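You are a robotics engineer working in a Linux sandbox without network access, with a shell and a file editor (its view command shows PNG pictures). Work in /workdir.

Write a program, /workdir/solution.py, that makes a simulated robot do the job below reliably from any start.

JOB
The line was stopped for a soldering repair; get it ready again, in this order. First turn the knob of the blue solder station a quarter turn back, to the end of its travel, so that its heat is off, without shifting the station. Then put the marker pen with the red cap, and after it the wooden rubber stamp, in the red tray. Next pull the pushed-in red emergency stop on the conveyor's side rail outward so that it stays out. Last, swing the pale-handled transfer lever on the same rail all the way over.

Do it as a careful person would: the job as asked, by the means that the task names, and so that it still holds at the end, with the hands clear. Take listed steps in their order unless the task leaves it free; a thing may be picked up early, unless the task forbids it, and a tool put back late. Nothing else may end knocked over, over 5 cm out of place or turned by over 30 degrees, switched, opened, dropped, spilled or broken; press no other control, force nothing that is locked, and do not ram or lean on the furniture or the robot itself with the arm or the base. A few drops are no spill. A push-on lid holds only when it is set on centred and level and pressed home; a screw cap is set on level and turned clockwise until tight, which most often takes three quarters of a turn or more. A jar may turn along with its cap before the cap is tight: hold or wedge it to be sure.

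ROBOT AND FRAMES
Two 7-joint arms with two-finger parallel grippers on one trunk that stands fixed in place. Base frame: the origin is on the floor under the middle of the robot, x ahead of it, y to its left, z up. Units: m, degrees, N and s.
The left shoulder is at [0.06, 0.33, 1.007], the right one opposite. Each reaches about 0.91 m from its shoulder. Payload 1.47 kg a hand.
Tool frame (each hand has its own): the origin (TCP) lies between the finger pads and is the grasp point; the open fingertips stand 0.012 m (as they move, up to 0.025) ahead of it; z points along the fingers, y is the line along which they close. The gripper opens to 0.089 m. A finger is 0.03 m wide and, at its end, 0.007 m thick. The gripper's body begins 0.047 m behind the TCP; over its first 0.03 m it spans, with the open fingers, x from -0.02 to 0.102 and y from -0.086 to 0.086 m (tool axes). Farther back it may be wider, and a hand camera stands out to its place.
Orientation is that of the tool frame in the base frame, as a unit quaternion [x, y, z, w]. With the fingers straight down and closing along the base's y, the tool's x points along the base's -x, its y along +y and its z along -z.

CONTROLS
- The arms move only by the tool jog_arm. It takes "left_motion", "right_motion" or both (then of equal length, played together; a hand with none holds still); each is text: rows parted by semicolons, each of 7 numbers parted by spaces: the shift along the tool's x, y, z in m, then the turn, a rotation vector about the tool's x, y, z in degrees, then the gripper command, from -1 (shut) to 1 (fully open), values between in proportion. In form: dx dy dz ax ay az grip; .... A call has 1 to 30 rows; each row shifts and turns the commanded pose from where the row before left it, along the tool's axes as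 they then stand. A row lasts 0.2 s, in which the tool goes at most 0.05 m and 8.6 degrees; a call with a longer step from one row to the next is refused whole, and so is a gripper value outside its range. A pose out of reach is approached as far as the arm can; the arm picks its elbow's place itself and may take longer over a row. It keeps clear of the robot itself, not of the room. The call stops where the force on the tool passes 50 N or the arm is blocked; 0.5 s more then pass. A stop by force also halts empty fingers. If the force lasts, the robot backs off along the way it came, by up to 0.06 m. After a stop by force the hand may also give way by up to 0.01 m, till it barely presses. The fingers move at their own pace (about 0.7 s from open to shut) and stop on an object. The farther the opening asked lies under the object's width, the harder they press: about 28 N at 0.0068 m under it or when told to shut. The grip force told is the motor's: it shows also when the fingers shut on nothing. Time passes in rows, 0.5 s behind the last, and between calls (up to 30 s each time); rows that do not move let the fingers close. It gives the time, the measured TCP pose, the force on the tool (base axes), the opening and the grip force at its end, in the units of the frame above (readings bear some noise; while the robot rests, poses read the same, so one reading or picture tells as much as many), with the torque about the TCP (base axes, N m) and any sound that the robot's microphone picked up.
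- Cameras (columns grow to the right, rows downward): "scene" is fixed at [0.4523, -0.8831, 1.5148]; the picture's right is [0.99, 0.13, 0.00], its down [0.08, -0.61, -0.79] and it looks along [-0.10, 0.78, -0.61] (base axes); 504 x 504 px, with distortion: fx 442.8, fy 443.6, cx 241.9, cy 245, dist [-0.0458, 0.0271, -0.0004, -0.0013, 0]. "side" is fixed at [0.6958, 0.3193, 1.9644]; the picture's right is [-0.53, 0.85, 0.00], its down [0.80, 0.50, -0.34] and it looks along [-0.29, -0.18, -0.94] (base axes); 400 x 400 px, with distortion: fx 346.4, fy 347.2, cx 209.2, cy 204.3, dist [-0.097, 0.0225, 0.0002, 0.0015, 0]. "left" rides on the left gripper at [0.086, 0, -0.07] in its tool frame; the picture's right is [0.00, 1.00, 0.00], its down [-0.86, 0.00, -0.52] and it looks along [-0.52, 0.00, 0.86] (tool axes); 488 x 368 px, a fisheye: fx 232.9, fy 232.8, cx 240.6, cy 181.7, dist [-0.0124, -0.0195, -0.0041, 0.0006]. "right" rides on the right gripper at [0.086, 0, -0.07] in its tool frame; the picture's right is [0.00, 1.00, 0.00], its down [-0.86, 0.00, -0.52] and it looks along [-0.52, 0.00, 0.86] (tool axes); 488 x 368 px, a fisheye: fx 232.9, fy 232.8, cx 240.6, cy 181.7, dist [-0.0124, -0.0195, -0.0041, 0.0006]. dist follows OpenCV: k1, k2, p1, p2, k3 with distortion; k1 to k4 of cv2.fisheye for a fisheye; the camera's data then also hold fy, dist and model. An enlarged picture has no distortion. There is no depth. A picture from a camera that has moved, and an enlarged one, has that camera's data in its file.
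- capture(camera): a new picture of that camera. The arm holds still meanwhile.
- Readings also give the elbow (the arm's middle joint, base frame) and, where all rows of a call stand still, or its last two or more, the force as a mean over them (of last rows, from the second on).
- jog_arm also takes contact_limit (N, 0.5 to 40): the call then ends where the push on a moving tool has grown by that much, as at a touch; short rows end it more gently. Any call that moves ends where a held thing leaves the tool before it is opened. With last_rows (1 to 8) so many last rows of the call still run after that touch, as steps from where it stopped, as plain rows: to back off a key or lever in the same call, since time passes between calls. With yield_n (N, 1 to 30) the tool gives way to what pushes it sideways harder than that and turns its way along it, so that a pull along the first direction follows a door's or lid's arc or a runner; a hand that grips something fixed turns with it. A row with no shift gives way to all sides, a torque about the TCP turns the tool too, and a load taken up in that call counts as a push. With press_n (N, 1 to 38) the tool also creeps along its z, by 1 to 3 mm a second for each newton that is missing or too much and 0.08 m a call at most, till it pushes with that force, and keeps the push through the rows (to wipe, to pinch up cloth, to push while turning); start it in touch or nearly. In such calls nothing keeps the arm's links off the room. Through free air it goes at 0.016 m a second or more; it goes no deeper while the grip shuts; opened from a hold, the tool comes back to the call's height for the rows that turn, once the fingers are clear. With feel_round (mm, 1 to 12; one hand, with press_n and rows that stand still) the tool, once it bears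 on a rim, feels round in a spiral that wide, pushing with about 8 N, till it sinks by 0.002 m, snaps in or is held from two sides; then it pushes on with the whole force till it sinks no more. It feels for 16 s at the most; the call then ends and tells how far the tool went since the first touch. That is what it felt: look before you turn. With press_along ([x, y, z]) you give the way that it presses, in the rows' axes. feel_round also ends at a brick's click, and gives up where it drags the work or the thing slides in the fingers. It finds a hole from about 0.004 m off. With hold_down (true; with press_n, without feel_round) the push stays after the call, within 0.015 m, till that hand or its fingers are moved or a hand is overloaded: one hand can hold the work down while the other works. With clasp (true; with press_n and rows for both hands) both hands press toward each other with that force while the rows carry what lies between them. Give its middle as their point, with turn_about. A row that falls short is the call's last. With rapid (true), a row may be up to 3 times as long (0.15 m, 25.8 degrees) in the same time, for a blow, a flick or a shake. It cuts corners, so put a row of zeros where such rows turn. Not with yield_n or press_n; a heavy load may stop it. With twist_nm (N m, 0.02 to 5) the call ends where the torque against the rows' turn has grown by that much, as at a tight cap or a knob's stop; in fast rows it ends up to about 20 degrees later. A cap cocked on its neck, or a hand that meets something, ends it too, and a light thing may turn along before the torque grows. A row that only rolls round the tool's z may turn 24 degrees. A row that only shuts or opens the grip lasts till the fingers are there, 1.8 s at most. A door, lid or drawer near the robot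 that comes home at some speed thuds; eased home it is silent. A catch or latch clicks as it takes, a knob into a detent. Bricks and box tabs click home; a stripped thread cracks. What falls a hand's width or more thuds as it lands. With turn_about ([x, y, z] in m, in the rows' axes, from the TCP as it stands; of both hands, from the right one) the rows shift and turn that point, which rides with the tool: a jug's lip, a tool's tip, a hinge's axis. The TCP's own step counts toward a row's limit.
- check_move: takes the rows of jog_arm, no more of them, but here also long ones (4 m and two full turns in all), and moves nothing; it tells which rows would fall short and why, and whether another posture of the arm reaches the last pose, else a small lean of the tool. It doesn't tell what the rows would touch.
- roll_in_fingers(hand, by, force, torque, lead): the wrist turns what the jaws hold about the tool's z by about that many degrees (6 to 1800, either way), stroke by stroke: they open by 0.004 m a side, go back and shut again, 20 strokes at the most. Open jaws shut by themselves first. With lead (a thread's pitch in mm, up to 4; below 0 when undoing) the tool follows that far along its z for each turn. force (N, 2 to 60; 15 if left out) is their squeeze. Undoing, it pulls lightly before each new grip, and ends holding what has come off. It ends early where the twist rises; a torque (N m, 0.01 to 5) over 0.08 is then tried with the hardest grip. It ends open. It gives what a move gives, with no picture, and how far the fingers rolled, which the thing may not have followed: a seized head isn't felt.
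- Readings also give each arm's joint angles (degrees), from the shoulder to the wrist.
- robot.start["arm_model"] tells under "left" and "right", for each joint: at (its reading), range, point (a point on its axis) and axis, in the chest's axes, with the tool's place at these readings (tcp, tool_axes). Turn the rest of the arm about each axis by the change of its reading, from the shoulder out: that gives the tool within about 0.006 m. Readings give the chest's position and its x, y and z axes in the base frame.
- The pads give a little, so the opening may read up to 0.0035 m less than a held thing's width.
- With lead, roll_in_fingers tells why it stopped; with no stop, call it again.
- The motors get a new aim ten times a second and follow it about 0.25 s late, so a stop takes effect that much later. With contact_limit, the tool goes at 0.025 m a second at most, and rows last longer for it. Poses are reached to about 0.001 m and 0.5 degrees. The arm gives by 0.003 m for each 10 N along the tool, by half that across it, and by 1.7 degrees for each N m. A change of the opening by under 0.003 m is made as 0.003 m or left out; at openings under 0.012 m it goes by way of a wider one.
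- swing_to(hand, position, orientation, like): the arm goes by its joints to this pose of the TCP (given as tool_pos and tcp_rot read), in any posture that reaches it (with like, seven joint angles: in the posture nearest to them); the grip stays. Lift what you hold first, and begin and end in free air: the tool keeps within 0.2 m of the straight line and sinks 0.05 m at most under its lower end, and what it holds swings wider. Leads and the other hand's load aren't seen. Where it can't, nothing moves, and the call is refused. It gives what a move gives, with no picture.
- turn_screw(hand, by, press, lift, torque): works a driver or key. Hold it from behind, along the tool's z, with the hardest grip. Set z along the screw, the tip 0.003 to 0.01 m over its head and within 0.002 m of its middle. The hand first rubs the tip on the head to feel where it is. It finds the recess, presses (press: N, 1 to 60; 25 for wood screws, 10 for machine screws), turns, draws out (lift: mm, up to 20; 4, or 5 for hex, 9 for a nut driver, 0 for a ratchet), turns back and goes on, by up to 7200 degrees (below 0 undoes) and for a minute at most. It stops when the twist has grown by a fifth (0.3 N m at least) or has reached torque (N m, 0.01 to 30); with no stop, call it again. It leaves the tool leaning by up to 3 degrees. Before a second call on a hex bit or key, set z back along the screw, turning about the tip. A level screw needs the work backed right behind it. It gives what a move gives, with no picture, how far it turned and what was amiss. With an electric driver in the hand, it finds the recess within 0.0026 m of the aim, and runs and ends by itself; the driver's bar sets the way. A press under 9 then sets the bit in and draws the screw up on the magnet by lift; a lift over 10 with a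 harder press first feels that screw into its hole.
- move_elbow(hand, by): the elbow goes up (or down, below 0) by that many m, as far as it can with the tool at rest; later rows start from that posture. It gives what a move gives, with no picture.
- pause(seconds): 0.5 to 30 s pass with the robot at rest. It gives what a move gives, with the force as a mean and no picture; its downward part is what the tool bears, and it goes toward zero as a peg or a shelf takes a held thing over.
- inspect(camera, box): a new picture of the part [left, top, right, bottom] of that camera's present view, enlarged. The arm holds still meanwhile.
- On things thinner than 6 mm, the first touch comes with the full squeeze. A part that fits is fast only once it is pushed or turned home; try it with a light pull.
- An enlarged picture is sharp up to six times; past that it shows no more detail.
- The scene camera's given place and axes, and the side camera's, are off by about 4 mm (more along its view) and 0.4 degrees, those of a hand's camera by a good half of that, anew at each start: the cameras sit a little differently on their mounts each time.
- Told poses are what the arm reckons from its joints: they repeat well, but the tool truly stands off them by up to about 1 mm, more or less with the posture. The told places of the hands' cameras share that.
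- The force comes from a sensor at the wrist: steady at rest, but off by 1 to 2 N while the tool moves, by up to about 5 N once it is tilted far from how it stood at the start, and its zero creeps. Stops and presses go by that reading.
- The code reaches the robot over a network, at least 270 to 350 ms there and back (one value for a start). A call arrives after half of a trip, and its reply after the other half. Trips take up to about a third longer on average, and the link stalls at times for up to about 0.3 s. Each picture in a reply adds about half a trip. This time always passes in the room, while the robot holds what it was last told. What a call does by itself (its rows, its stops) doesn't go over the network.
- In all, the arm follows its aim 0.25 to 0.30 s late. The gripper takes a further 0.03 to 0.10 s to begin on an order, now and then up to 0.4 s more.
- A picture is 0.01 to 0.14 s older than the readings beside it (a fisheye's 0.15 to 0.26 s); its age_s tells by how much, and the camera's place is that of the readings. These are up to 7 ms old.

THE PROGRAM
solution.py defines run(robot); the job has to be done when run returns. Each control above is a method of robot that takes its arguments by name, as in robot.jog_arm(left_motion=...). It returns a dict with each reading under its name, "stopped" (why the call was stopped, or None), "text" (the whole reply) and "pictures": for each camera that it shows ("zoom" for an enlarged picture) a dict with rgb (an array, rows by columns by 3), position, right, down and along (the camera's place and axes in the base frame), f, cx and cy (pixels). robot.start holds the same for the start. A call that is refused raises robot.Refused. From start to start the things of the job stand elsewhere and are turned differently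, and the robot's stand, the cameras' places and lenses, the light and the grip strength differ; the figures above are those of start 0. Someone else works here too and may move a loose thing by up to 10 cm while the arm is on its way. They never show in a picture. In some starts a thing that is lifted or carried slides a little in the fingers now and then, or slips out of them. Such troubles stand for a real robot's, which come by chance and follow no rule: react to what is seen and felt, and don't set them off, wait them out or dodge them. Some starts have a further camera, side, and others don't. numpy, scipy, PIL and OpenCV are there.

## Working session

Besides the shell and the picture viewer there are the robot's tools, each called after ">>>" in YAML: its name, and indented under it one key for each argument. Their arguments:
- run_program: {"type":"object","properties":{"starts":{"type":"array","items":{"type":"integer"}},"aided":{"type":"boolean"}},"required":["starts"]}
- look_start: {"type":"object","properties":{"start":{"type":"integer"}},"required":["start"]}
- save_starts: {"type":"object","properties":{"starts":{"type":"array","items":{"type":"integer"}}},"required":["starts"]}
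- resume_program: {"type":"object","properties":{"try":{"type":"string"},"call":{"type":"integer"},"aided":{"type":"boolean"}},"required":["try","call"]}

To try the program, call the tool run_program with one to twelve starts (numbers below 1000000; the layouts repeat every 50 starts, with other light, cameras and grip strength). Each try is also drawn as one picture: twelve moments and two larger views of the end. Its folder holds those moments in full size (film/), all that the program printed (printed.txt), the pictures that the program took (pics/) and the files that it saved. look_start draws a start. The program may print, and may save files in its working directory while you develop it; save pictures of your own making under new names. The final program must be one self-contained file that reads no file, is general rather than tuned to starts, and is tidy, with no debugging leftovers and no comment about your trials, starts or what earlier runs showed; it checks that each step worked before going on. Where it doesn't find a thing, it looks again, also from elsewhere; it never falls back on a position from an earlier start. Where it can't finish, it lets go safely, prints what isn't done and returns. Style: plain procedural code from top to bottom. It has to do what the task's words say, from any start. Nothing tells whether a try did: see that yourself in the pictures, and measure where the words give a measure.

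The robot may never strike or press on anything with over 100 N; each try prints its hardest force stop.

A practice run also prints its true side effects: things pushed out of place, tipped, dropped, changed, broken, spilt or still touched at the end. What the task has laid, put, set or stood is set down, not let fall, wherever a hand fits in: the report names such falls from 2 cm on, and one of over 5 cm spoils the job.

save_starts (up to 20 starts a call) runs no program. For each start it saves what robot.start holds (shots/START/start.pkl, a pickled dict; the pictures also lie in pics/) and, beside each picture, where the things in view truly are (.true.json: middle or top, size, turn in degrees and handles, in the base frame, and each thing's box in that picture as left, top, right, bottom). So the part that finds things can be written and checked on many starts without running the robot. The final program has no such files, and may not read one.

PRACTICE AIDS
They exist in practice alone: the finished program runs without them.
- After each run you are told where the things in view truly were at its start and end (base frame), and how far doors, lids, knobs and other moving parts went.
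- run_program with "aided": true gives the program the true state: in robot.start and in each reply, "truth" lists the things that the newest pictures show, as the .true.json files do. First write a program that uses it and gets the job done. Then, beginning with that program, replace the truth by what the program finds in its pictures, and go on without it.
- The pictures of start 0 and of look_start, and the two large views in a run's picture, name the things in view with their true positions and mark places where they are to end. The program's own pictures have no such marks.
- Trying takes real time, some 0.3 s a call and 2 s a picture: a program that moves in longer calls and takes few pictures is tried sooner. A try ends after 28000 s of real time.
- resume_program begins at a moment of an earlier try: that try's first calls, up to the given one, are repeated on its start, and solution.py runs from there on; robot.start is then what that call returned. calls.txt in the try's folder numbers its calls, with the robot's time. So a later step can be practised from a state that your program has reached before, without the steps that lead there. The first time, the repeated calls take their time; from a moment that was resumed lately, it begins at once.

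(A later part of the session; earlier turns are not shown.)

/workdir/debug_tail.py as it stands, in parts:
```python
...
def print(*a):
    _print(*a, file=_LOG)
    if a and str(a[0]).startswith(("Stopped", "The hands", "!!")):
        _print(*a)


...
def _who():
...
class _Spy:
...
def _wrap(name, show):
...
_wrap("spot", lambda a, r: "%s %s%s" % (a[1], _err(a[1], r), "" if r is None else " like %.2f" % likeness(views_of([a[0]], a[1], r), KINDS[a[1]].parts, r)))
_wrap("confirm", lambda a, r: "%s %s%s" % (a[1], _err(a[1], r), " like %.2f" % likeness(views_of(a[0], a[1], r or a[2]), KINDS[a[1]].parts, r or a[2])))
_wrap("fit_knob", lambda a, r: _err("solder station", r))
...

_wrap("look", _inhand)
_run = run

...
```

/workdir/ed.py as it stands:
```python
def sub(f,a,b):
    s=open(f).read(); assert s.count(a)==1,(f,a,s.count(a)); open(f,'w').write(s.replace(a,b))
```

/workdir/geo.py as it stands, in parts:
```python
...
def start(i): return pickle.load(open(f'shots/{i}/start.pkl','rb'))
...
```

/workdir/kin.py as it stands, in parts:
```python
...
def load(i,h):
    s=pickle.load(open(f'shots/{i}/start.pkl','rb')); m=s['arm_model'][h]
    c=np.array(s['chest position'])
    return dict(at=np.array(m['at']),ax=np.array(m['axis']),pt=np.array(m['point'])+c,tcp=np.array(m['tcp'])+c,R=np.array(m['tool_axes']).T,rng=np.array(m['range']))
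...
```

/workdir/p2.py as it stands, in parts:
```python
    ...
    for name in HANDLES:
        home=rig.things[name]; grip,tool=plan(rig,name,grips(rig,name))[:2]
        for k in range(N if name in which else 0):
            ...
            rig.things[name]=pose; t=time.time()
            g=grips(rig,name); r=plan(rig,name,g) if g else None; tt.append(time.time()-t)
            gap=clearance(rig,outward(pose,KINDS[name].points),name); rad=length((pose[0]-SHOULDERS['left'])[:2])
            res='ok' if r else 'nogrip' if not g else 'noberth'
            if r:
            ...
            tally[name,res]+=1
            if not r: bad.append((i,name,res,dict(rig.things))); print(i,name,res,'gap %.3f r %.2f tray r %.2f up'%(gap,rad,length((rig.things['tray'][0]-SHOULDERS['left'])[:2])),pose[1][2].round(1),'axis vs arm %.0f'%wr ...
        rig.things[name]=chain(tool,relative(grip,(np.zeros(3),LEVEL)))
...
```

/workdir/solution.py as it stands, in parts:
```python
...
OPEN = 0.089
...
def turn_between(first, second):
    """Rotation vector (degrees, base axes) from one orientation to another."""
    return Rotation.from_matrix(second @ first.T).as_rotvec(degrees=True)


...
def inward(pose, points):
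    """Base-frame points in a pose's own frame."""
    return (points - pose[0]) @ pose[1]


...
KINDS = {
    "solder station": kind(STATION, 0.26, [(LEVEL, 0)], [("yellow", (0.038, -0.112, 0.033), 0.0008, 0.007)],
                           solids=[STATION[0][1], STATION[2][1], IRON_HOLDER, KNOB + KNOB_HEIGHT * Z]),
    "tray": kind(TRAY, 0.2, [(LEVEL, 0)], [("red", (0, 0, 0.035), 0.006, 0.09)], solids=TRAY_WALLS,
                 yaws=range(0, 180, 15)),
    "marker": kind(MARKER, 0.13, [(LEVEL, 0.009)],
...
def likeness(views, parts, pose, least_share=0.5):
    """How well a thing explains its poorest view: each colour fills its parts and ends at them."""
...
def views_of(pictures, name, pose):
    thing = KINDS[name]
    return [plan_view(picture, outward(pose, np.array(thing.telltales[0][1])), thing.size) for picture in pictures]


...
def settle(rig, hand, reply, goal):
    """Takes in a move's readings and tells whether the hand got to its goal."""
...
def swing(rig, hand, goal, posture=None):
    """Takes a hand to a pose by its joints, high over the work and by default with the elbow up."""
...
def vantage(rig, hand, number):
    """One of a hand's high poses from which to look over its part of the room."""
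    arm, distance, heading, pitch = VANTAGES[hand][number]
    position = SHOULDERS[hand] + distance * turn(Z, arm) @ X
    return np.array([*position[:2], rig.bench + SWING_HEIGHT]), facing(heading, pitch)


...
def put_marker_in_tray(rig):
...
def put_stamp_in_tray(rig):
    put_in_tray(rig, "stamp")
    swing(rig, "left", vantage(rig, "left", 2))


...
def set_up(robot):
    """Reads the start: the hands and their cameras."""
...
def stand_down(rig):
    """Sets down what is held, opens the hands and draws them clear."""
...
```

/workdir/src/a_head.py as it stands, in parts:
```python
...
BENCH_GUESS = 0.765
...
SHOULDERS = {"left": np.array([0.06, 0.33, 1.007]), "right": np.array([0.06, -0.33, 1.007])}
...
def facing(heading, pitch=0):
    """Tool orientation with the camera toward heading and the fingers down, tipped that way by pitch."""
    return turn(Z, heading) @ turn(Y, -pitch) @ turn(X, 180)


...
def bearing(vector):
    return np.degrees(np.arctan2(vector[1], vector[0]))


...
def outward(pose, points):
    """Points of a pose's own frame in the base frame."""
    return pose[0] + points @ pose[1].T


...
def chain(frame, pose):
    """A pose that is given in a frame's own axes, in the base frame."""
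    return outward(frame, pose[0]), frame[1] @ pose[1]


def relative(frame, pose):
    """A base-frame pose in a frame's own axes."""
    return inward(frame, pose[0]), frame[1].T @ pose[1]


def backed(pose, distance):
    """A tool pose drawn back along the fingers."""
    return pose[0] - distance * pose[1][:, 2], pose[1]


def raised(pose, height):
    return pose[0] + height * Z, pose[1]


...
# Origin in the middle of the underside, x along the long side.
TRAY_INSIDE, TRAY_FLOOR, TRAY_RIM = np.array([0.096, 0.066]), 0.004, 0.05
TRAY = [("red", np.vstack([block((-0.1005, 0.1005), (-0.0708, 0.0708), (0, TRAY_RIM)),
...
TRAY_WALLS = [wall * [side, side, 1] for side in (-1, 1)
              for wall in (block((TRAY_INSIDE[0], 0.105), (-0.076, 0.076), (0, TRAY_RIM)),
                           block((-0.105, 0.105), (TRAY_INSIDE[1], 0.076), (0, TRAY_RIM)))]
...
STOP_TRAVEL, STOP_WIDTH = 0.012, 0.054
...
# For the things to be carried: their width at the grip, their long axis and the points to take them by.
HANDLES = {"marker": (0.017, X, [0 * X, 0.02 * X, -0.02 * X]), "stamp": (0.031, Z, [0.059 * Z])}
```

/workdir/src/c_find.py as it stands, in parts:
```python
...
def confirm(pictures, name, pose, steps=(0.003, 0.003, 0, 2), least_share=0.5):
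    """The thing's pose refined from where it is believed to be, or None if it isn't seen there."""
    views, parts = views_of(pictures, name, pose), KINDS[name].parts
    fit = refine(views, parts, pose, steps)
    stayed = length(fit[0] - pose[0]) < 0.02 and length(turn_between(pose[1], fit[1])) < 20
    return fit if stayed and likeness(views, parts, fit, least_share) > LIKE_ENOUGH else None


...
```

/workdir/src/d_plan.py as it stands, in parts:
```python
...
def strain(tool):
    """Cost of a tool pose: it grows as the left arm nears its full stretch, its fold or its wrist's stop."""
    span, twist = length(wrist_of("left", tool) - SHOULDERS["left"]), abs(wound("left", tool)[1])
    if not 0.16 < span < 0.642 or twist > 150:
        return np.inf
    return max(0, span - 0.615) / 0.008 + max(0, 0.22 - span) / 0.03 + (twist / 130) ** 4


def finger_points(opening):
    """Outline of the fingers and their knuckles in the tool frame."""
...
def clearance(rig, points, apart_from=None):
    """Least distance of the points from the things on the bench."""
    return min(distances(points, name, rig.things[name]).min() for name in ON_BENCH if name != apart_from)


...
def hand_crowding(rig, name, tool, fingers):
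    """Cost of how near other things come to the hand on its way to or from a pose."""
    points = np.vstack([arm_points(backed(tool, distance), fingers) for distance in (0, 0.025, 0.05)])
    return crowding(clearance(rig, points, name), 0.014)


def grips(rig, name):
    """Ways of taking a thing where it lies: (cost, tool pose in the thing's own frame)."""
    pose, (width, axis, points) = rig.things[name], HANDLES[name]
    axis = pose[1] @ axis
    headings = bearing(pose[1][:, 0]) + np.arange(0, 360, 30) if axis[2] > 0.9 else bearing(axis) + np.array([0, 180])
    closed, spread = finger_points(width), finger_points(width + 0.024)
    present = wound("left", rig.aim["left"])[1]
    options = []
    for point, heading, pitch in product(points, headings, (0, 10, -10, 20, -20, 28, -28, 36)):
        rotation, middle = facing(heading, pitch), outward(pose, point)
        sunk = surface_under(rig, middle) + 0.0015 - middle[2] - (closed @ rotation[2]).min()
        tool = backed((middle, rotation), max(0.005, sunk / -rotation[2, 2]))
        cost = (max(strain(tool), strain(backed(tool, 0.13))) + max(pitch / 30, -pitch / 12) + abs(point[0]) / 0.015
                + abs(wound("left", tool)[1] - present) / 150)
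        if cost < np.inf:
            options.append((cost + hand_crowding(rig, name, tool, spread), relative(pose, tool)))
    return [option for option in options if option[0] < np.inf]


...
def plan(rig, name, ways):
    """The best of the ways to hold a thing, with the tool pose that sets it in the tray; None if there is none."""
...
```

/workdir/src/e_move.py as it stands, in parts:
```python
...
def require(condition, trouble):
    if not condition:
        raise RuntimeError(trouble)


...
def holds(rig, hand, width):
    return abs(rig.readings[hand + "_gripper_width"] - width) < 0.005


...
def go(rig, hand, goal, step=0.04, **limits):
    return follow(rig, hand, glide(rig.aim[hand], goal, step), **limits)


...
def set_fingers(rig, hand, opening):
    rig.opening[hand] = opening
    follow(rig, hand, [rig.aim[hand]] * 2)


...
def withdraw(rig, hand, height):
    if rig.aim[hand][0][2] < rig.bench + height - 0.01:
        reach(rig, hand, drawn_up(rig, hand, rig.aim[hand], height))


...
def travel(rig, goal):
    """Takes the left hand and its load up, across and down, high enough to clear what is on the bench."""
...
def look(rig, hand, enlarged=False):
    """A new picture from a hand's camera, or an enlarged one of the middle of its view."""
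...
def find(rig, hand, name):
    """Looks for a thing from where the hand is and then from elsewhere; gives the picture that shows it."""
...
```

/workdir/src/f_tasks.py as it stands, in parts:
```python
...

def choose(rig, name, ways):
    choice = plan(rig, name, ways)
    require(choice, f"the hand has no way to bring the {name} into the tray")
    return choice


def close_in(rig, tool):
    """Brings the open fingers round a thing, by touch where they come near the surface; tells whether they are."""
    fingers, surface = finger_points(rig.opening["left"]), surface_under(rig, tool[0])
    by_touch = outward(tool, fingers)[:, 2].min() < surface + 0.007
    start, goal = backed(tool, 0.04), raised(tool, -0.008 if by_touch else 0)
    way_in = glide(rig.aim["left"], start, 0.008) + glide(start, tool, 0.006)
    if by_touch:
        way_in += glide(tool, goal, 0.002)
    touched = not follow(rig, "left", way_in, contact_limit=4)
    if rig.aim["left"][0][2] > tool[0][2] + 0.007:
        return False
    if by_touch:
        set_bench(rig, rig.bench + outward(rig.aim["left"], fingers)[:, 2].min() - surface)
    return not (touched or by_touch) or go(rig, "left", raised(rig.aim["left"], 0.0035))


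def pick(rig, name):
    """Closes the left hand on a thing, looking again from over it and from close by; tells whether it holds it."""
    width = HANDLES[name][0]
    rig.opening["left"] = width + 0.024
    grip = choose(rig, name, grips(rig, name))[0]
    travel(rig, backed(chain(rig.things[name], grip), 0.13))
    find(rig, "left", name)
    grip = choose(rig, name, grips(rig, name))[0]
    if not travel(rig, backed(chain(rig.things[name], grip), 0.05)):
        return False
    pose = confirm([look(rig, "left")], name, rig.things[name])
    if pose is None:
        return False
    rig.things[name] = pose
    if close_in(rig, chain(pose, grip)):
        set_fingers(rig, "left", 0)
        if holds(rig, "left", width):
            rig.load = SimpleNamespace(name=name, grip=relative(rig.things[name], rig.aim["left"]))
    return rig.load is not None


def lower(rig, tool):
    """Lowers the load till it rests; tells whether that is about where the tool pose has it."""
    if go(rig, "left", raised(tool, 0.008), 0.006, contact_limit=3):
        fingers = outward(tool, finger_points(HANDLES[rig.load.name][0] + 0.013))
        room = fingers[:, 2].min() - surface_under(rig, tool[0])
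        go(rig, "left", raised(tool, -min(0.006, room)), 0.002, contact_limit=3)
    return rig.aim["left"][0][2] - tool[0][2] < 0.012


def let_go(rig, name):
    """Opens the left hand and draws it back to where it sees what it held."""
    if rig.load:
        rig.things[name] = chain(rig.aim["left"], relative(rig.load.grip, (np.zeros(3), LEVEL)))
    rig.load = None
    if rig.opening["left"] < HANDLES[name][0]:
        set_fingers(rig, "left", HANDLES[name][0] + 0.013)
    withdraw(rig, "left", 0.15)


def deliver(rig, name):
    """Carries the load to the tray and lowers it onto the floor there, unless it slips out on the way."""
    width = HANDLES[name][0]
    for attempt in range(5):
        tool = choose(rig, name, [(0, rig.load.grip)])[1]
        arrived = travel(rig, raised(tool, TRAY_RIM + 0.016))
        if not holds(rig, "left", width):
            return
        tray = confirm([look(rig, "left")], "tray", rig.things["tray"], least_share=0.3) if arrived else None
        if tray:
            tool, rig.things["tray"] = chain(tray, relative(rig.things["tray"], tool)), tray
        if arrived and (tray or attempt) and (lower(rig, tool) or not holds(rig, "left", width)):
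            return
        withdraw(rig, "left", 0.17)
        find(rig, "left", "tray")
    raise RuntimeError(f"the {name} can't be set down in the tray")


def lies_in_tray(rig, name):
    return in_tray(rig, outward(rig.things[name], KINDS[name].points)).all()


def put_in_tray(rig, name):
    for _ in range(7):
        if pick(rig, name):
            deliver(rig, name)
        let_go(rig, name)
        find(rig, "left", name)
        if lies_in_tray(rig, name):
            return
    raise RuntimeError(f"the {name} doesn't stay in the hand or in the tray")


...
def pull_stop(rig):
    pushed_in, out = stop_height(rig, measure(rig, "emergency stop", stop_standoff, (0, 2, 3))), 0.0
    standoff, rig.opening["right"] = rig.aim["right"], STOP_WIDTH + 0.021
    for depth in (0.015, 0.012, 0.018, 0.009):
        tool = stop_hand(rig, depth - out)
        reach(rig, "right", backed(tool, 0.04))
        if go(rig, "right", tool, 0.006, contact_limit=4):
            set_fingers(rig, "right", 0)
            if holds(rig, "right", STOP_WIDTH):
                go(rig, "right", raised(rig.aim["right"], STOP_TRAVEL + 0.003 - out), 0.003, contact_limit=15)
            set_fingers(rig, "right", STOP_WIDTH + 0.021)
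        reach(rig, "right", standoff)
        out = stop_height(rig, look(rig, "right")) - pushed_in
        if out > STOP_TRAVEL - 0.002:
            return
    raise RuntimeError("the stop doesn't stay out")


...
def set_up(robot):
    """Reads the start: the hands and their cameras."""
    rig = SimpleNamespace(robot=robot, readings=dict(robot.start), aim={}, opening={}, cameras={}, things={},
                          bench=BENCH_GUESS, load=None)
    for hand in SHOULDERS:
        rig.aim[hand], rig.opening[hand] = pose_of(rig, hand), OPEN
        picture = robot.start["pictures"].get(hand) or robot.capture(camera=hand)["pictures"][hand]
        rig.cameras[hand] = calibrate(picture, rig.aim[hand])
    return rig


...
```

```bash
cd /workdir && python - <<'E'
from ed import sub
F='src/f_tasks.py'
sub('src/a_head.py','''HANDLES = {"marker": (0.017, X, [0 * X, 0.02 * X, -0.02 * X]), "stamp": (0.031, Z, [0.059 * Z])}''',
'''HANDLES = {"marker": (0.017, X, np.outer((0, 0.02, -0.02, 0.045, -0.045), X)), "stamp": (0.031, Z, [0.059 * Z])}''')
sub('src/a_head.py','TRAY_INSIDE, TRAY_FLOOR, TRAY_RIM = np.array([0.096, 0.066]), 0.004, 0.05','TRAY_INSIDE, TRAY_FLOOR, TRAY_RIM, TRAY_NUDGE = np.array([0.096, 0.066]), 0.004, 0.05, 0.035')
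sub('src/d_plan.py','''def grips(rig, name):
    """Ways of taking a thing where it lies: (cost, tool pose in the thing's own frame)."""''','''def grips(rig, name, opening):
    """Ways of taking a thing where it lies, with fingers that far open: (cost, tool pose in the thing's frame)."""''')
sub('src/d_plan.py','finger_points(width), finger_points(width + 0.024)','finger_points(width), finger_points(opening)')
s=open('src/d_plan.py').read().rstrip('\n')
s+='''


def way_to_take(rig, name):
    """The grip that brings a thing into the tray and the widest opening with room for it; None if there is none."""
    for opening in HANDLES[name][0] + np.array([0.024, 0.012]):
        choice = plan(rig, name, grips(rig, name, opening))
        if choice:
            return choice[0], opening
    return None


def nudges(rig, name):
    """Pushes on the tray's walls that make room for taking a thing: (cost, first tool pose, last tool pose)."""
    tray, fingers, options = rig.things["tray"], finger_points(0), []
    for way, half in zip(np.array([X, -X, Y, -Y]) @ tray[1].T, np.repeat(TRAY_INSIDE, 2)):
        after = SimpleNamespace(**{**vars(rig), "things": {**rig.things, "tray": (tray[0] + TRAY_NUDGE * way, tray[1])}})
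        if (clearance(after, outward(after.things["tray"], np.vstack(TRAY_WALLS)), "tray") < 0.005
                or not way_to_take(after, name)):
            continue
        for wall, pitch in product((half, -half - 0.009), (0, 20, 36)):
            rotation = facing(bearing(tray[0] - SHOULDERS["left"]), pitch)
            points = fingers @ rotation.T
            tips = points[points[:, 2] < points[:, 2].min() + 0.02]
            touch = tray[0] + wall * way + 0.033 * Z - tips[:, 2].min() * Z - [*tips.mean(axis=0)[:2], 0]
            touch -= way * ((tips - tips.mean(axis=0)) @ way).max()
            first, last = (touch - 0.012 * way, rotation), (touch + TRAY_NUDGE * way, rotation)
            cost = (max(strain(raised(first, 0.06)), strain(raised(last, 0.06))) + pitch / 30 + (wall < 0)
                    + hand_crowding(rig, None, first, fingers) + hand_crowding(after, "tray", last, fingers))
            options.append((cost, first, last))
    return [option for option in options if option[0] < np.inf]
'''
open('src/d_plan.py','w').write(s)
s=open(F).read()
a=s.index('def choose('); b=s.index('def close_in(')
s=s[:a]+'''def make_room(rig, name):
    """Slides the tray, once and not far, away from a thing that lies too close to it for the fingers."""
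    options = [] if rig.nudged else nudges(rig, name)
    require(options, f"the hand has no way to bring the {name} into the tray")
    _, first, last = min(options, key=lambda option: option[0])
    rig.opening["left"] = 0
    if travel(rig, raised(first, 0.03)) and go(rig, "left", first, 0.006, contact_limit=4):
        rig.nudged = True
        go(rig, "left", last, 0.005, contact_limit=10)
        go(rig, "left", (rig.aim["left"][0] + 0.2 * (first[0] - last[0]), last[1]))


'''+s[b:]
a=s.index('def pick('); b=s.index('def lower(')
s=s[:a]+'''def pick(rig, name):
    """Closes the left hand on a thing, looking again from over it and from close by; tells whether it holds it."""
    way = way_to_take(rig, name)
    if way:
        rig.opening["left"] = way[1]
        travel(rig, backed(chain(rig.things[name], way[0]), 0.13))
        find(rig, "left", name)
        way = way_to_take(rig, name)
    if not way:
        make_room(rig, name)
        return False
    grip, rig.opening["left"] = way
    if not travel(rig, backed(chain(rig.things[name], grip), 0.05)):
        return False
    pose = confirm([look(rig, "left")], name, rig.things[name])
    if pose is None:
        return False
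    rig.things[name] = pose
    if close_in(rig, chain(pose, grip)):
        set_fingers(rig, "left", 0)
        if holds(rig, "left", HANDLES[name][0]):
            rig.load = SimpleNamespace(name=name, grip=relative(rig.things[name], rig.aim["left"]))
    return rig.load is not None


'''+s[b:]
a=s.index('def deliver('); b=s.index('def lies_in_tray(')
s=s[:a]+'''def put_back(rig):
    """Sets the load down where it was taken from."""
    tool = chain(rig.things[rig.load.name], rig.load.grip)
    if travel(rig, raised(tool, 0.04)):
        lower(rig, tool)


def deliver(rig, name):
    """Carries the load to the tray and lowers it onto the floor there, unless it slips out on the way.
    If it can't be set down there as it is held, it is put back."""
    width = HANDLES[name][0]
    for attempt in range(3):
        choice = plan(rig, name, [(0, rig.load.grip)])
        if not choice:
            break
        tool = choice[1]
        arrived = travel(rig, raised(tool, TRAY_RIM + 0.016))
        if not holds(rig, "left", width):
            return
        tray = confirm([look(rig, "left")], "tray", rig.things["tray"], least_share=0.3) if arrived else None
        if tray:
            tool, rig.things["tray"] = chain(tray, relative(rig.things["tray"], tool)), tray
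        if arrived and (tray or attempt) and (lower(rig, tool) or not holds(rig, "left", width)):
            return
        withdraw(rig, "left", 0.17)
        find(rig, "left", "tray")
    put_back(rig)


'''+s[b:]
open(F,'w').write(s)
sub(F,'for _ in range(7):\n        if pick','for _ in range(10):\n        if pick')
sub(F,'bench=BENCH_GUESS, load=None)','bench=BENCH_GUESS, load=None, nudged=False)')
sub(F,'if out > STOP_TRAVEL - 0.002:','if out > STOP_TRAVEL - 0.003:')
sub(F,'''    if rig.load:
        go(rig, "left", raised(rig.aim["left"], rig.bench + 0.02 - rig.aim["left"][0][2]), 0.004, contact_limit=3)
''','''    if rig.load:
        put_back(rig)
''')
E
sed -i 's/grips(rig,name)/grips(rig,name,HANDLES[name][0]+0.024)/' p1.py
python - <<'E'
s=open('/workdir/p2.py').read()
s=s.replace("plan(rig,name,grips(rig,name))[:2]","plan(rig,name,grips(rig,name,HANDLES[name][0]+0.024))[:2]")
s=s.replace("g=grips(rig,name); r=plan(rig,name,g) if g else None;","w=way_to_take(rig,name); r=w and plan(rig,name,[(0,w[0])]); g=grips(rig,name,HANDLES[name][0]+0.012); n=not r and nudges(rig,name);")
s=s.replace("res='ok' if r else","res='ok' if r and w[1]>HANDLES[name][0]+0.02 else 'narrow' if r else 'nudge' if n else")
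s=s.replace("if not r: bad","if not r and not n: bad")
open('/workdir/p2.py','w').write(s)
E
time python p2.py 1 14
```

```text
0 stamp nogrip gap 0.003 r 0.55 tray r 0.75 up [0. 1. 0.] axis vs arm 74
2 stamp nogrip gap 0.008 r 0.90 tray r 0.80 up [0. 0. 1.] axis vs arm 14
6 stamp nogrip gap 0.019 r 0.88 tray r 0.77 up [-1.   0.  -0.2] axis vs arm 63
6 stamp nogrip gap 0.034 r 0.88 tray r 0.77 up [-1.   0.  -0.2] axis vs arm -35
9 stamp nogrip gap 0.010 r 0.53 tray r 0.63 up [0. 1. 0.] axis vs arm 83
10 stamp nogrip gap 0.110 r 0.80 tray r 0.57 up [0. 1. 0.] axis vs arm -99
10 stamp nogrip gap 0.162 r 0.85 tray r 0.57 up [0. 1. 0.] axis vs arm -128
12 stamp nogrip gap 0.002 r 0.75 tray r 0.77 up [0. 1. 0.] axis vs arm -70
12 stamp nogrip gap 0.037 r 0.81 tray r 0.77 up [0. 1. 0.] axis vs arm -67
12 stamp nogrip gap 0.018 r 0.85 tray r 0.77 up [0. 0. 1.] axis vs arm 16
12 stamp nogrip gap 0.029 r 0.90 tray r 0.77 up [0. 0. 1.] axis vs arm 13
16 stamp nogrip gap 0.047 r 0.72 tray r 0.78 up [-1.   0.  -0.2] axis vs arm 88
16 stamp nogrip gap 0.036 r 0.73 tray r 0.78 up [ 1.   0.  -0.2] axis vs arm 90
18 stamp nogrip gap 0.007 r 0.51 tray r 0.68 up [ 0. -1.  0.] axis vs arm 133
18 stamp nogrip gap 0.034 r 0.80 tray r 0.68 up [-1.   0.  -0.2] axis vs arm 39
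[(('marker', 'narrow'), 6), (('marker', 'nudge'), 1), (('marker', 'ok'), 273), (('stamp', 'narrow'), 5), (('stamp', 'nogrip'), 15), (('stamp', 'nudge'), 8), (('stamp', 'ok'), 252)] time mean 0.28 max 1.00
real	2m44.097s
user	2m43.995s
sys	0m0.051s
```

```bash
cd /workdir && cat > stress_tail.py <<'E'


# ======== development only: own drops, to practise the recovery ========
_follow = follow
_DROPS = {"marker": 3, "stamp": 5}
_RNG = [None]


def follow(rig, hand, poses, **limits):
    if rig.load and not limits and len(poses) > 9 and _DROPS[rig.load.name] > 0 and _who().startswith("travel<deliver"):
        _DROPS[rig.load.name] -= 1
        tray = rig.things["tray"]
        near = [i for i, p in enumerate(poses) if np.all(np.abs(inward(tray, p[0])[:2]) < TRAY_INSIDE + 0.0)]
        last = near[0] if near else len(poses) - 2
        k = int(_RNG[0].integers(max(3, last // 2), max(5, last + 1)))
        poses = poses[:min(k + 3, 30)]
        rows = []
        for i, (first, second) in enumerate(zip([rig.aim[hand], *poses], poses)):
            shift, rotation = relative(first, second)
            grip = -1 if i < k else 2 * (HANDLES[rig.load.name][0] + 0.013) / OPEN - 1
            rows.append(" ".join(f"{value:.6f}" for value in (*shift, *turn_between(LEVEL, rotation), grip)))
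        print("   INJECTED DROP at row", k)
        settle(rig, hand, rig.robot.jog_arm(left_motion=";".join(rows)), poses[-1])
        if holds(rig, "left", HANDLES[rig.load.name][0]):
            set_fingers(rig, "left", HANDLES[rig.load.name][0] + 0.013)
        return False
    return _follow(rig, hand, poses, **limits)


def run(robot):
    robot = _Spy(robot)
    _RNG[0] = np.random.default_rng(int(abs(robot.start["left_tool_pos"][0] * 1e4 + robot.start["pictures"]["left"]["rgb"].mean() * 1e3)))
    rig = set_up(robot)
    try:
        swing(rig, "right", vantage(rig, "right", 2))
        put_marker_in_tray(rig)
        print("Done: marker")
        put_stamp_in_tray(rig)
        print("Done: stamp")
    except (RuntimeError, robot.Refused) as trouble:
        print(f"Stopped: {trouble}.")
        stand_down(rig)
E
cat > mk.sh <<'E'
#!/bin/sh
cd /workdir
cat src/*.py > solution.py
[ "$1" = final ] || cat debug_tail.py >> solution.py
[ "$1" = stress ] && cat stress_tail.py >> solution.py
python -c "import ast;ast.parse(open('solution.py').read())" && wc -l solution.py
E
python - <<'E'
from ed import sub
sub('debug_tail.py','''_wrap("look", _inhand)''','''_wrap("look", _inhand)
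_wrap("nudges", lambda a, r: "NUDGES %d" % len(r))''')
sub('debug_tail.py','" like %.2f" % likeness(views_of(a[0], a[1], r or a[2]), KINDS[a[1]].parts, r or a[2])','" like %.2f" % likeness(views_of(a[0], a[1], r or a[2]), KINDS[a[1]].parts, r or a[2], 0.3)')
E
./mk.sh stress
```

```text
1342 solution.py
```

>>> run_program:
  starts: [0,1,2,3,4,6,7,8]
  aided: true

```text
start 0: the program ran to its end; ended at 269 s after 133 calls; force stops 0; side effects: marker was dropped, not set down; qc stamp was dropped, not set down; transfer valve lever was not taken as far as it goes; marker pen was let fall 8 cm into its place; rubber stamp was let fall 9 cm into its place; picture: runs/011_start0/film.png
truly, at the start (base frame, m): solder station heat knob middle [0.48, 0.528, 0.793], turned to 90.0 degrees (shut 0.0, open 270.0); marker pen middle [0.534, 0.295, 0.774], turned 163.0 degrees; red reject tray top [0.807, 0.266, 0.769], turned 82.0 degrees; rubber stamp middle [0.484, 0.13, 0.803], turned 78.0 degrees; emergency stop middle [0.35, -0.43, 0.774], slid to 0.012 (shut 0.0, open 0.012); transfer lever middle [0.338, -0.21, 0.822], turned to 0.0 degrees (shut 0.0, open 50.0); solder station middle [0.562, 0.48, 0.833], turned -90.0 degrees
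truly, at the end (base frame, m): solder station heat knob middle [0.48, 0.528, 0.793], turned to 90.0 degrees (shut 0.0, open 270.0); marker pen middle [0.785, 0.267, 0.777], turned 113.0 degrees; red reject tray top [0.809, 0.266, 0.769], turned 82.0 degrees; rubber stamp middle [0.675, 0.318, 0.781], turned 131.0 degrees; emergency stop middle [0.35, -0.43, 0.774], slid to 0.012 (shut 0.0, open 0.012); transfer lever middle [0.338, -0.21, 0.822], turned to 0.0 degrees (shut 0.0, open 50.0); red reject tray middle [0.809, 0.266, 0.79], turned 82.0 degrees; solder station middle [0.562, 0.48, 0.833], turned -90.0 degrees
truly, parts that move: solder station heat knob turns from 0 (shut) to 270 (open) degrees: 90 at the start, 90 to 90 on the way, 90 at the end; emergency stop slides from 0 (shut) to 12 (open) mm: 12 at the start, 12 to 12 on the way, 12 at the end; transfer lever turns from 0 (shut) to 50 (open) degrees: 0 at the start, 0 to 0 on the way, 0 at the end
Stopped: the stamp doesn't stay in the hand or in the tray.

start 1: the program ran to its end; ended at 151 s after 73 calls; force stops 0; side effects: transfer valve lever was not taken as far as it goes; picture: runs/011_start1/film.png
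truly, at the start (base frame, m): solder station heat knob middle [0.48, 0.528, 0.793], turned to 90.0 degrees (shut 0.0, open 270.0); marker pen middle [0.452, 0.246, 0.774], turned 2.0 degrees; red reject tray top [0.759, 0.115, 0.769], turned -167.0 degrees; rubber stamp middle [0.492, 0.054, 0.803], turned -169.0 degrees; emergency stop middle [0.35, -0.43, 0.774], slid to 0.012 (shut 0.0, open 0.012); transfer lever middle [0.338, -0.21, 0.822], turned to 0.0 degrees (shut 0.0, open 50.0); red reject tray middle [0.759, 0.115, 0.79], turned -167.0 degrees; solder station middle [0.562, 0.48, 0.833], turned -90.0 degrees
truly, at the end (base frame, m): solder station heat knob middle [0.48, 0.528, 0.793], turned to 90.0 degrees (shut 0.0, open 270.0); marker pen middle [0.756, 0.128, 0.779], turned -7.0 degrees; red reject tray top [0.76, 0.116, 0.769], turned -167.0 degrees; rubber stamp middle [0.751, 0.092, 0.807], turned 20.0 degrees; emergency stop middle [0.35, -0.43, 0.774], slid to 0.012 (shut 0.0, open 0.012); transfer lever middle [0.338, -0.21, 0.822], turned to 0.0 degrees (shut 0.0, open 50.0); solder station middle [0.562, 0.48, 0.833], turned -90.0 degrees; small axial fan middle [0.62, 0.87, 0.843], turned 110.0 degrees
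truly, parts that move: solder station heat knob turns from 0 (shut) to 270 (open) degrees: 90 at the start, 90 to 90 on the way, 90 at the end; emergency stop slides from 0 (shut) to 12 (open) mm: 12 at the start, 12 to 12 on the way, 12 at the end; transfer lever turns from 0 (shut) to 50 (open) degrees: 0 at the start, 0 to 0 on the way, 0 at the end

start 2: the program ran to its end; ended at 173 s after 82 calls; force stops 0; side effects: qc stamp was dropped, not set down; transfer valve lever was not taken as far as it goes; rubber stamp was let fall 8 cm into its place; picture: runs/011_start2/film.png
truly, at the start (base frame, m): solder station heat knob middle [0.43, 0.528, 0.793], turned to 90.0 degrees (shut 0.0, open 270.0); marker pen middle [0.368, 0.127, 0.774], turned 124.0 degrees; red reject tray top [0.853, 0.193, 0.769], turned -141.0 degrees; rubber stamp middle [0.496, 0.169, 0.803], turned 6.0 degrees; emergency stop middle [0.3, -0.43, 0.774], slid to 0.012 (shut 0.0, open 0.012); transfer lever middle [0.288, -0.21, 0.822], turned to 0.0 degrees (shut 0.0, open 50.0); solder station middle [0.512, 0.48, 0.833], turned -90.0 degrees
truly, at the end (base frame, m): solder station heat knob middle [0.43, 0.528, 0.793], turned to 90.0 degrees (shut 0.0, open 270.0); marker pen middle [0.889, 0.211, 0.778], turned -159.0 degrees; red reject tray top [0.879, 0.217, 0.769], turned -140.0 degrees; rubber stamp middle [0.769, 0.288, 0.781], turned 35.0 degrees; emergency stop middle [0.3, -0.43, 0.774], slid to 0.012 (shut 0.0, open 0.012); transfer lever middle [0.288, -0.21, 0.822], turned to 0.0 degrees (shut 0.0, open 50.0); red reject tray middle [0.879, 0.217, 0.79], turned -140.0 degrees; solder station middle [0.512, 0.48, 0.833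], turned -90.0 degrees
truly, parts that move: solder station heat knob turns from 0 (shut) to 270 (open) degrees: 90 at the start, 90 to 90 on the way, 90 at the end; emergency stop slides from 0 (shut) to 12 (open) mm: 12 at the start, 12 to 12 on the way, 12 at the end; transfer lever turns from 0 (shut) to 50 (open) degrees: 0 at the start, 0 to 0 on the way, 0 at the end
Stopped: the hand has no way to bring the stamp into the tray.

start 3: the program ran to its end; ended at 249 s after 112 calls; force stops 0; side effects: reject tray was pushed out of place; marker was dropped, not set down; qc stamp was dropped, not set down; transfer valve lever was not taken as far as it goes; rubber stamp was let fall 8 cm into its place; picture: runs/011_start3/film.png
truly, at the start (base frame, m): solder station heat knob middle [0.431, 0.578, 0.793], turned to 90.0 degrees (shut 0.0, open 270.0); marker pen middle [0.455, 0.273, 0.774], turned -157.0 degrees; red reject tray top [0.716, 0.492, 0.769], turned -19.0 degrees; rubber stamp middle [0.511, 0.114, 0.803], turned 138.0 degrees; emergency stop middle [0.3, -0.38, 0.774], slid to 0.012 (shut 0.0, open 0.012); transfer lever middle [0.288, -0.16, 0.822], turned to 0.0 degrees (shut 0.0, open 50.0); solder station middle [0.512, 0.53, 0.833], turned -90.0 degrees
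truly, at the end (base frame, m): solder station heat knob middle [0.431, 0.578, 0.793], turned to 90.0 degrees (shut 0.0, open 270.0); marker pen middle [0.723, 0.553, 0.779], turned 163.0 degrees; red reject tray top [0.713, 0.544, 0.769], turned -38.0 degrees; rubber stamp middle [0.661, 0.342, 0.781], turned -109.0 degrees; emergency stop middle [0.3, -0.38, 0.774], slid to 0.012 (shut 0.0, open 0.012); transfer lever middle [0.288, -0.16, 0.822], turned to 0.0 degrees (shut 0.0, open 50.0); red reject tray middle [0.713, 0.544, 0.79], turned -38.0 degrees; solder station middle [0.512, 0.53, 0.833], turned -90.0 degrees
truly, parts that move: solder station heat knob turns from 0 (shut) to 270 (open) degrees: 90 at the start, 90 to 90 on the way, 90 at the end; emergency stop slides from 0 (shut) to 12 (open) mm: 12 at the start, 12 to 12 on the way, 12 at the end; transfer lever turns from 0 (shut) to 50 (open) degrees: 0 at the start, 0 to 0 on the way, 0 at the end; fan impeller turns from 0 (shut) to 360 (open) degrees: -0 at the start, -0 to -0 on the way, -0 at the end
Stopped: the hand has no way to bring the stamp into the tray.

start 4: the program ran to its end; ended at 186 s after 96 calls; force stops 0; side effects: qc stamp was dropped, not set down; transfer valve lever was not taken as far as it goes; rubber stamp was let fall 9 cm into its place; picture: runs/011_start4/film.png
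truly, at the start (base frame, m): solder station heat knob middle [0.38, 0.578, 0.793], turned to 90.0 degrees (shut 0.0, open 270.0); marker pen middle [0.364, 0.096, 0.774], turned 153.0 degrees; red reject tray top [0.679, 0.22, 0.769], turned -29.0 degrees; rubber stamp middle [0.574, 0.063, 0.803], turned -104.0 degrees; emergency stop middle [0.25, -0.38, 0.774], slid to 0.012 (shut 0.0, open 0.012); transfer lever middle [0.238, -0.16, 0.822], turned to 0.0 degrees (shut 0.0, open 50.0); red reject tray middle [0.679, 0.22, 0.79], turned -29.0 degrees; solder station middle [0.462, 0.53, 0.833], turned -90.0 degrees
truly, at the end (base frame, m): solder station heat knob middle [0.38, 0.578, 0.793], turned to 90.0 degrees (shut 0.0, open 270.0); marker pen middle [0.681, 0.275, 0.777], turned 146.0 degrees; red reject tray top [0.679, 0.219, 0.769], turned -29.0 degrees; rubber stamp middle [0.688, 0.185, 0.785], turned -66.0 degrees; emergency stop middle [0.25, -0.38, 0.774], slid to 0.012 (shut 0.0, open 0.012); transfer lever middle [0.238, -0.16, 0.822], turned to 0.0 degrees (shut 0.0, open 50.0); solder station middle [0.462, 0.53, 0.833], turned -90.0 degrees; red reject tray middle [0.679, 0.219, 0.79], turned -29.0 degrees
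truly, parts that move: solder station heat knob turns from 0 (shut) to 270 (open) degrees: 90 at the start, 90 to 90 on the way, 90 at the end; emergency stop slides from 0 (shut) to 12 (open) mm: 12 at the start, 12 to 12 on the way, 12 at the end; transfer lever turns from 0 (shut) to 50 (open) degrees: 0 at the start, 0 to 0 on the way, 0 at the end

start 6: the program ran to its end; ended at 143 s after 74 calls; force stops 0; side effects: qc stamp was dropped, not set down; transfer valve lever was not taken as far as it goes; rubber stamp was let fall 7 cm into its place; picture: runs/011_start6/film.png
truly, at the start (base frame, m): solder station heat knob middle [0.381, 0.478, 0.793], turned to 90.0 degrees (shut 0.0, open 270.0); marker pen middle [0.398, 0.263, 0.774], turned 179.0 degrees; red reject tray top [0.805, 0.14, 0.769], turned -162.0 degrees; rubber stamp middle [0.697, -0.021, 0.803], turned -54.0 degrees; emergency stop middle [0.25, -0.48, 0.774], slid to 0.012 (shut 0.0, open 0.012); transfer lever middle [0.238, -0.26, 0.822], turned to 0.0 degrees (shut 0.0, open 50.0); solder station middle [0.462, 0.43, 0.833], turned -90.0 degrees
truly, at the end (base frame, m): solder station heat knob middle [0.381, 0.478, 0.793], turned to 90.0 degrees (shut 0.0, open 270.0); marker pen middle [0.794, 0.14, 0.779], turned 158.0 degrees; red reject tray top [0.805, 0.14, 0.769], turned -162.0 degrees; rubber stamp middle [0.736, -0.066, 0.795], turned 135.0 degrees; emergency stop middle [0.25, -0.48, 0.774], slid to 0.012 (shut 0.0, open 0.012); transfer lever middle [0.238, -0.26, 0.822], turned to 0.0 degrees (shut 0.0, open 50.0); red reject tray middle [0.805, 0.14, 0.79], turned -162.0 degrees
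truly, parts that move: solder station heat knob turns from 0 (shut) to 270 (open) degrees: 90 at the start, 90 to 90 on the way, 90 at the end; emergency stop slides from 0 (shut) to 12 (open) mm: 12 at the start, 12 to 12 on the way, 12 at the end; transfer lever turns from 0 (shut) to 50 (open) degrees: 0 at the start, 0 to 0 on the way, 0 at the end; fan impeller turns from 0 (shut) to 360 (open) degrees: -0 at the start, -0 to -0 on the way, -0 at the end
Stopped: the hand has no way to bring the stamp into the tray.

start 7: the program ran to its end; ended at 171 s after 90 calls; force stops 0; side effects: marker was dropped, not set down; qc stamp was dropped, not set down; transfer valve lever was not taken as far as it goes; marker pen was let fall 9 cm into its place; rubber stamp was let fall 5 cm into its place; picture: runs/011_start7/film.png
truly, at the start (base frame, m): solder station heat knob middle [0.381, 0.478, 0.793], turned to 90.0 degrees (shut 0.0, open 270.0); marker pen middle [0.416, 0.154, 0.774], turned 4.0 degrees; red reject tray top [0.617, 0.113, 0.769], turned -62.0 degrees; rubber stamp middle [0.43, -0.001, 0.803], turned -8.0 degrees; emergency stop middle [0.25, -0.48, 0.774], slid to 0.012 (shut 0.0, open 0.012); transfer lever middle [0.238, -0.26, 0.822], turned to 0.0 degrees (shut 0.0, open 50.0); red reject tray middle [0.617, 0.113, 0.79], turned -62.0 degrees
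truly, at the end (base frame, m): solder station heat knob middle [0.381, 0.478, 0.793], turned to 90.0 degrees (shut 0.0, open 270.0); marker pen middle [0.618, 0.15, 0.779], turned -40.0 degrees; red reject tray top [0.651, 0.135, 0.769], turned -61.0 degrees; rubber stamp middle [0.597, -0.014, 0.788], turned -24.0 degrees; emergency stop middle [0.25, -0.48, 0.774], slid to 0.012 (shut 0.0, open 0.012); transfer lever middle [0.238, -0.26, 0.822], turned to 0.0 degrees (shut 0.0, open 50.0); red reject tray middle [0.651, 0.135, 0.79], turned -61.0 degrees; solder station middle [0.462, 0.43, 0.833], turned -90.0 degrees
truly, parts that move: solder station heat knob turns from 0 (shut) to 270 (open) degrees: 90 at the start, 90 to 90 on the way, 90 at the end; emergency stop slides from 0 (shut) to 12 (open) mm: 12 at the start, 12 to 12 on the way, 12 at the end; transfer lever turns from 0 (shut) to 50 (open) degrees: 0 at the start, 0 to 0 on the way, 0 at the end; fan impeller turns from 0 (shut) to 360 (open) degrees: -0 at the start, -0 to -0 on the way, -0 at the end
Stopped: the hand has no way to bring the stamp into the tray.

start 8: the program ran to its end; ended at 232 s after 120 calls; force stops 0; side effects: marker was dropped, not set down; transfer valve lever was not taken as far as it goes; marker pen was let fall 5 cm into its place; picture: runs/011_start8/film.png
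truly, at the start (base frame, m): solder station heat knob middle [0.38, 0.478, 0.793], turned to 90.0 degrees (shut 0.0, open 270.0); marker pen middle [0.373, 0.035, 0.774], turned 119.0 degrees; red reject tray top [0.682, 0.366, 0.769], turned 55.0 degrees; rubber stamp middle [0.591, 0.057, 0.803], turned -152.0 degrees; emergency stop middle [0.25, -0.48, 0.774], slid to 0.012 (shut 0.0, open 0.012); transfer lever middle [0.238, -0.26, 0.822], turned to 0.0 degrees (shut 0.0, open 50.0); solder station middle [0.462, 0.43, 0.833], turned -90.0 degrees; red reject tray middle [0.682, 0.366, 0.79], turned 55.0 degrees
truly, at the end (base frame, m): solder station heat knob middle [0.38, 0.478, 0.793], turned to 90.0 degrees (shut 0.0, open 270.0); marker pen middle [0.648, 0.349, 0.779], turned -163.0 degrees; red reject tray top [0.682, 0.366, 0.769], turned 55.0 degrees; rubber stamp middle [0.718, 0.394, 0.785], turned -124.0 degrees; emergency stop middle [0.25, -0.48, 0.774], slid to 0.012 (shut 0.0, open 0.012); transfer lever middle [0.238, -0.26, 0.822], turned to 0.0 degrees (shut 0.0, open 50.0); solder station middle [0.462, 0.43, 0.833], turned -90.0 degrees; red reject tray middle [0.682, 0.366, 0.79], turned 55.0 degrees; small axial fan middle [0.52, 0.82, 0.843], turned 110.0 degrees; fan impeller middle [0.52, 0.82, 0.811], turned to -0.0 degrees (shut 0.0, open 360.0)
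truly, parts that move: solder station heat knob turns from 0 (shut) to 270 (open) degrees: 90 at the start, 90 to 90 on the way, 90 at the end; emergency stop slides from 0 (shut) to 12 (open) mm: 12 at the start, 12 to 12 on the way, 12 at the end; transfer lever turns from 0 (shut) to 50 (open) degrees: 0 at the start, 0 to 0 on the way, 0 at the end; fan impeller turns from 0 (shut) to 360 (open) degrees: -0 at the start, -0 to -0 on the way, -0 at the end
```

```bash
cd /workdir && cat > sl.py <<'E'
# short log of a stress try
import re,sys
for run in sys.argv[1:]:
    print('==',run); out=[]
    for l in open(f'runs/{run}/log.txt'):
        l=l.rstrip()
        if re.search(r'INJECTED|NUDGES|Done|Stopped|plan None',l): out.append(l.strip())
        elif re.match(r'\s*\d+ t',l):
            m=re.match(r'\s*(\d+) t\s*[\d.]+ [lr] (\w+) r\d+ (\S+) p(\[.*?\]) F(\[.*?\]) w(\S+)',l)
            t=re.findall(r'(pen|stamp|tray)=(\[\[.*?\].*?\])',l); t=[a+'='+b for a,b in t if not(a=='tray' and '0.769' in b)]
            stop='STOP'+('(force)' if 'passed its' in l else '(slip)' if 'left the' in l else '') if 'STOPPED' in l else ''
            if (t or stop) and re.match('travel|close_in|make_room|set_f|lower|wrapped|reach',m[3]) and (stop not in('STOP',) or t or 'close_in' not in m[3] and 'lower' not in m[3]): out.append(f'{m[1]} {m[3].split("<put")[0]} p{m[4]} w{m[6]} {stop} '+' '.join(t))
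        elif re.search(r'spot (stamp|marker)',l): out.append('     '+l.strip())
    print('\n'.join(out))
E
python sl.py 011_start0 | sed -n '/Done: marker/,$p'; python sl.py 011_start2 | sed -n '/Done: marker/,$p'
```

```text
Done: marker
     spot stamp [0.4855 0.1306 0.7655] yaw 80.0 err [1.5 0.6] like 0.96
31 set_fingers<pick p[0.4843, 0.1326, 0.829] w0.0314  stamp=[[0.485, 0.13, 0.804], 78.0, 0]
INJECTED DROP at row 11
32 travel<deliver p[0.7005, 0.2368, 0.8988] w0.0437  stamp=[[0.554, 0.135, 0.781], 163.0, 90]
     spot stamp [0.5675 0.1731 0.781 ] yaw 165.0 LYING err [13.5 38.1] like 0.89
     spot marker [0.8017 0.2355 0.7785] yaw -69.0 err [ 20.7 -30.5] like 0.63
     spot stamp [0.5666 0.1742 0.781 ] yaw 163.5 LYING err [12.6 39.2] like 0.86
42 set_fingers<pick p[0.5498, 0.1181, 0.7904] w0.0314  stamp=[[0.554, 0.135, 0.781], 165.0, 90]
INJECTED DROP at row 15
43 travel<deliver p[0.7293, 0.2387, 0.8974] w0.0444  stamp=[[0.679, 0.303, 0.781], 142.0, 90]
     spot stamp None
     spot stamp [0.6598 0.2756 0.7809] yaw 142.5 LYING err [-19.2 -27.4] like 0.97
     spot stamp [0.6574 0.2758 0.7809] yaw 144.0 LYING err [-21.6 -27.2] like 0.87
INJECTED DROP at row 9
57 travel<deliver p[0.7781, 0.3104, 0.8927] w0.0440  pen=[[0.784, 0.267, 0.777], 113.0, 162] tray=[[0.808, 0.266, 0.79], 82.0, 0] stamp=[[0.66, 0.215, 0.781], 155.0, 90]
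     spot stamp None
     spot stamp [0.6794 0.2562 0.7811] yaw 155.0 LYING err [19.4 41.2] like 0.94
     spot stamp [0.6777 0.2524 0.7811] yaw 155.0 LYING err [17.7 37.4] like 0.88
70 set_fingers<pick p[0.6532, 0.1992, 0.7906] w0.0314  stamp=[[0.661, 0.215, 0.781], 156.0, 90]
INJECTED DROP at row 13
71 travel<deliver p[0.736, 0.2504, 0.8913] w0.0440  stamp=[[0.582, 0.279, 0.781], 58.0, 90]
     spot stamp [0.6175 0.2574 0.7809] yaw 57.5 LYING err [ 35.5 -21.6] like 0.89
     spot marker None
     spot stamp [0.6187 0.259  0.7809] yaw 58.0 LYING err [ 36.7 -20. ] like 0.88
81 set_fingers<pick p[0.5658, 0.2904, 0.7901] w0.0314  stamp=[[0.583, 0.279, 0.781], 58.0, 90]
INJECTED DROP at row 22
82 travel<deliver p[0.7045, 0.2974, 0.8885] w0.0440  pen=[[0.785, 0.267, 0.777], 113.0, 162] tray=[[0.809, 0.266, 0.79], 82.0, 0] stamp=[[0.675, 0.318, 0.781], 131.0, 90]
     spot stamp [0.7049 0.3464 0.781 ] yaw 131.0 LYING err [29.9 28.4] like 0.85
     spot stamp [0.6761 0.3081 0.7655] yaw -178.5 err [ 1.1 -9.9] like 0.70
     spot stamp [0.6734 0.3129 0.7655] yaw -150.0 err [-1.6 -5.1] like 0.77
     spot stamp [0.673  0.3133 0.7655] yaw -152.0 err [-2.  -4.7] like 0.74
     spot stamp [0.6745 0.3118 0.7655] yaw -155.0 err [-0.5 -6.2] like 0.67
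     spot stamp [0.6732 0.3134 0.7655] yaw -151.5 err [-1.8 -4.6] like 0.73
     spot stamp [0.6723 0.314  0.7655] yaw -151.0 err [-2.7 -4. ] like 0.75
     spot stamp [0.6733 0.3131 0.7655] yaw -154.0 err [-1.7 -4.9] like 0.72
     spot stamp [0.6741 0.3119 0.7655] yaw -153.0 err [-0.9 -6.1] like 0.71
     spot stamp [0.6726 0.3127 0.7655] yaw -151.0 err [-2.4 -5.3] like 0.72
     spot stamp [0.6714 0.3143 0.7655] yaw -151.0 err [-3.6 -3.7] like 0.76
Stopped: the stamp doesn't stay in the hand or in the tray.
Done: marker
     spot stamp [0.4978 0.1698 0.766 ] yaw 5.5 err [1.8 0.8] like 0.95
69 travel<pick p[0.4804, 0.1963, 0.8691] w0.0552  tray=[[0.878, 0.217, 0.79], -140.0, 0]
72 set_fingers<pick p[0.4965, 0.1717, 0.8288] w0.0315  stamp=[[0.497, 0.17, 0.804], 6.0, 0]
INJECTED DROP at row 16
73 travel<deliver p[0.8571, 0.2535, 0.8982] w0.0441  tray=[[0.879, 0.217, 0.79], -140.0, 0] stamp=[[0.769, 0.288, 0.781], 35.0, 90]
     spot stamp [0.7934 0.2553 0.7815] yaw 34.5 LYING err [ 24.4 -32.7] like 0.78
     spot stamp [0.7923 0.2538 0.7815] yaw 36.0 LYING err [ 23.3 -34.2] like 0.79
plan None
plan None
Stopped: the hand has no way to bring the stamp into the tray.
```

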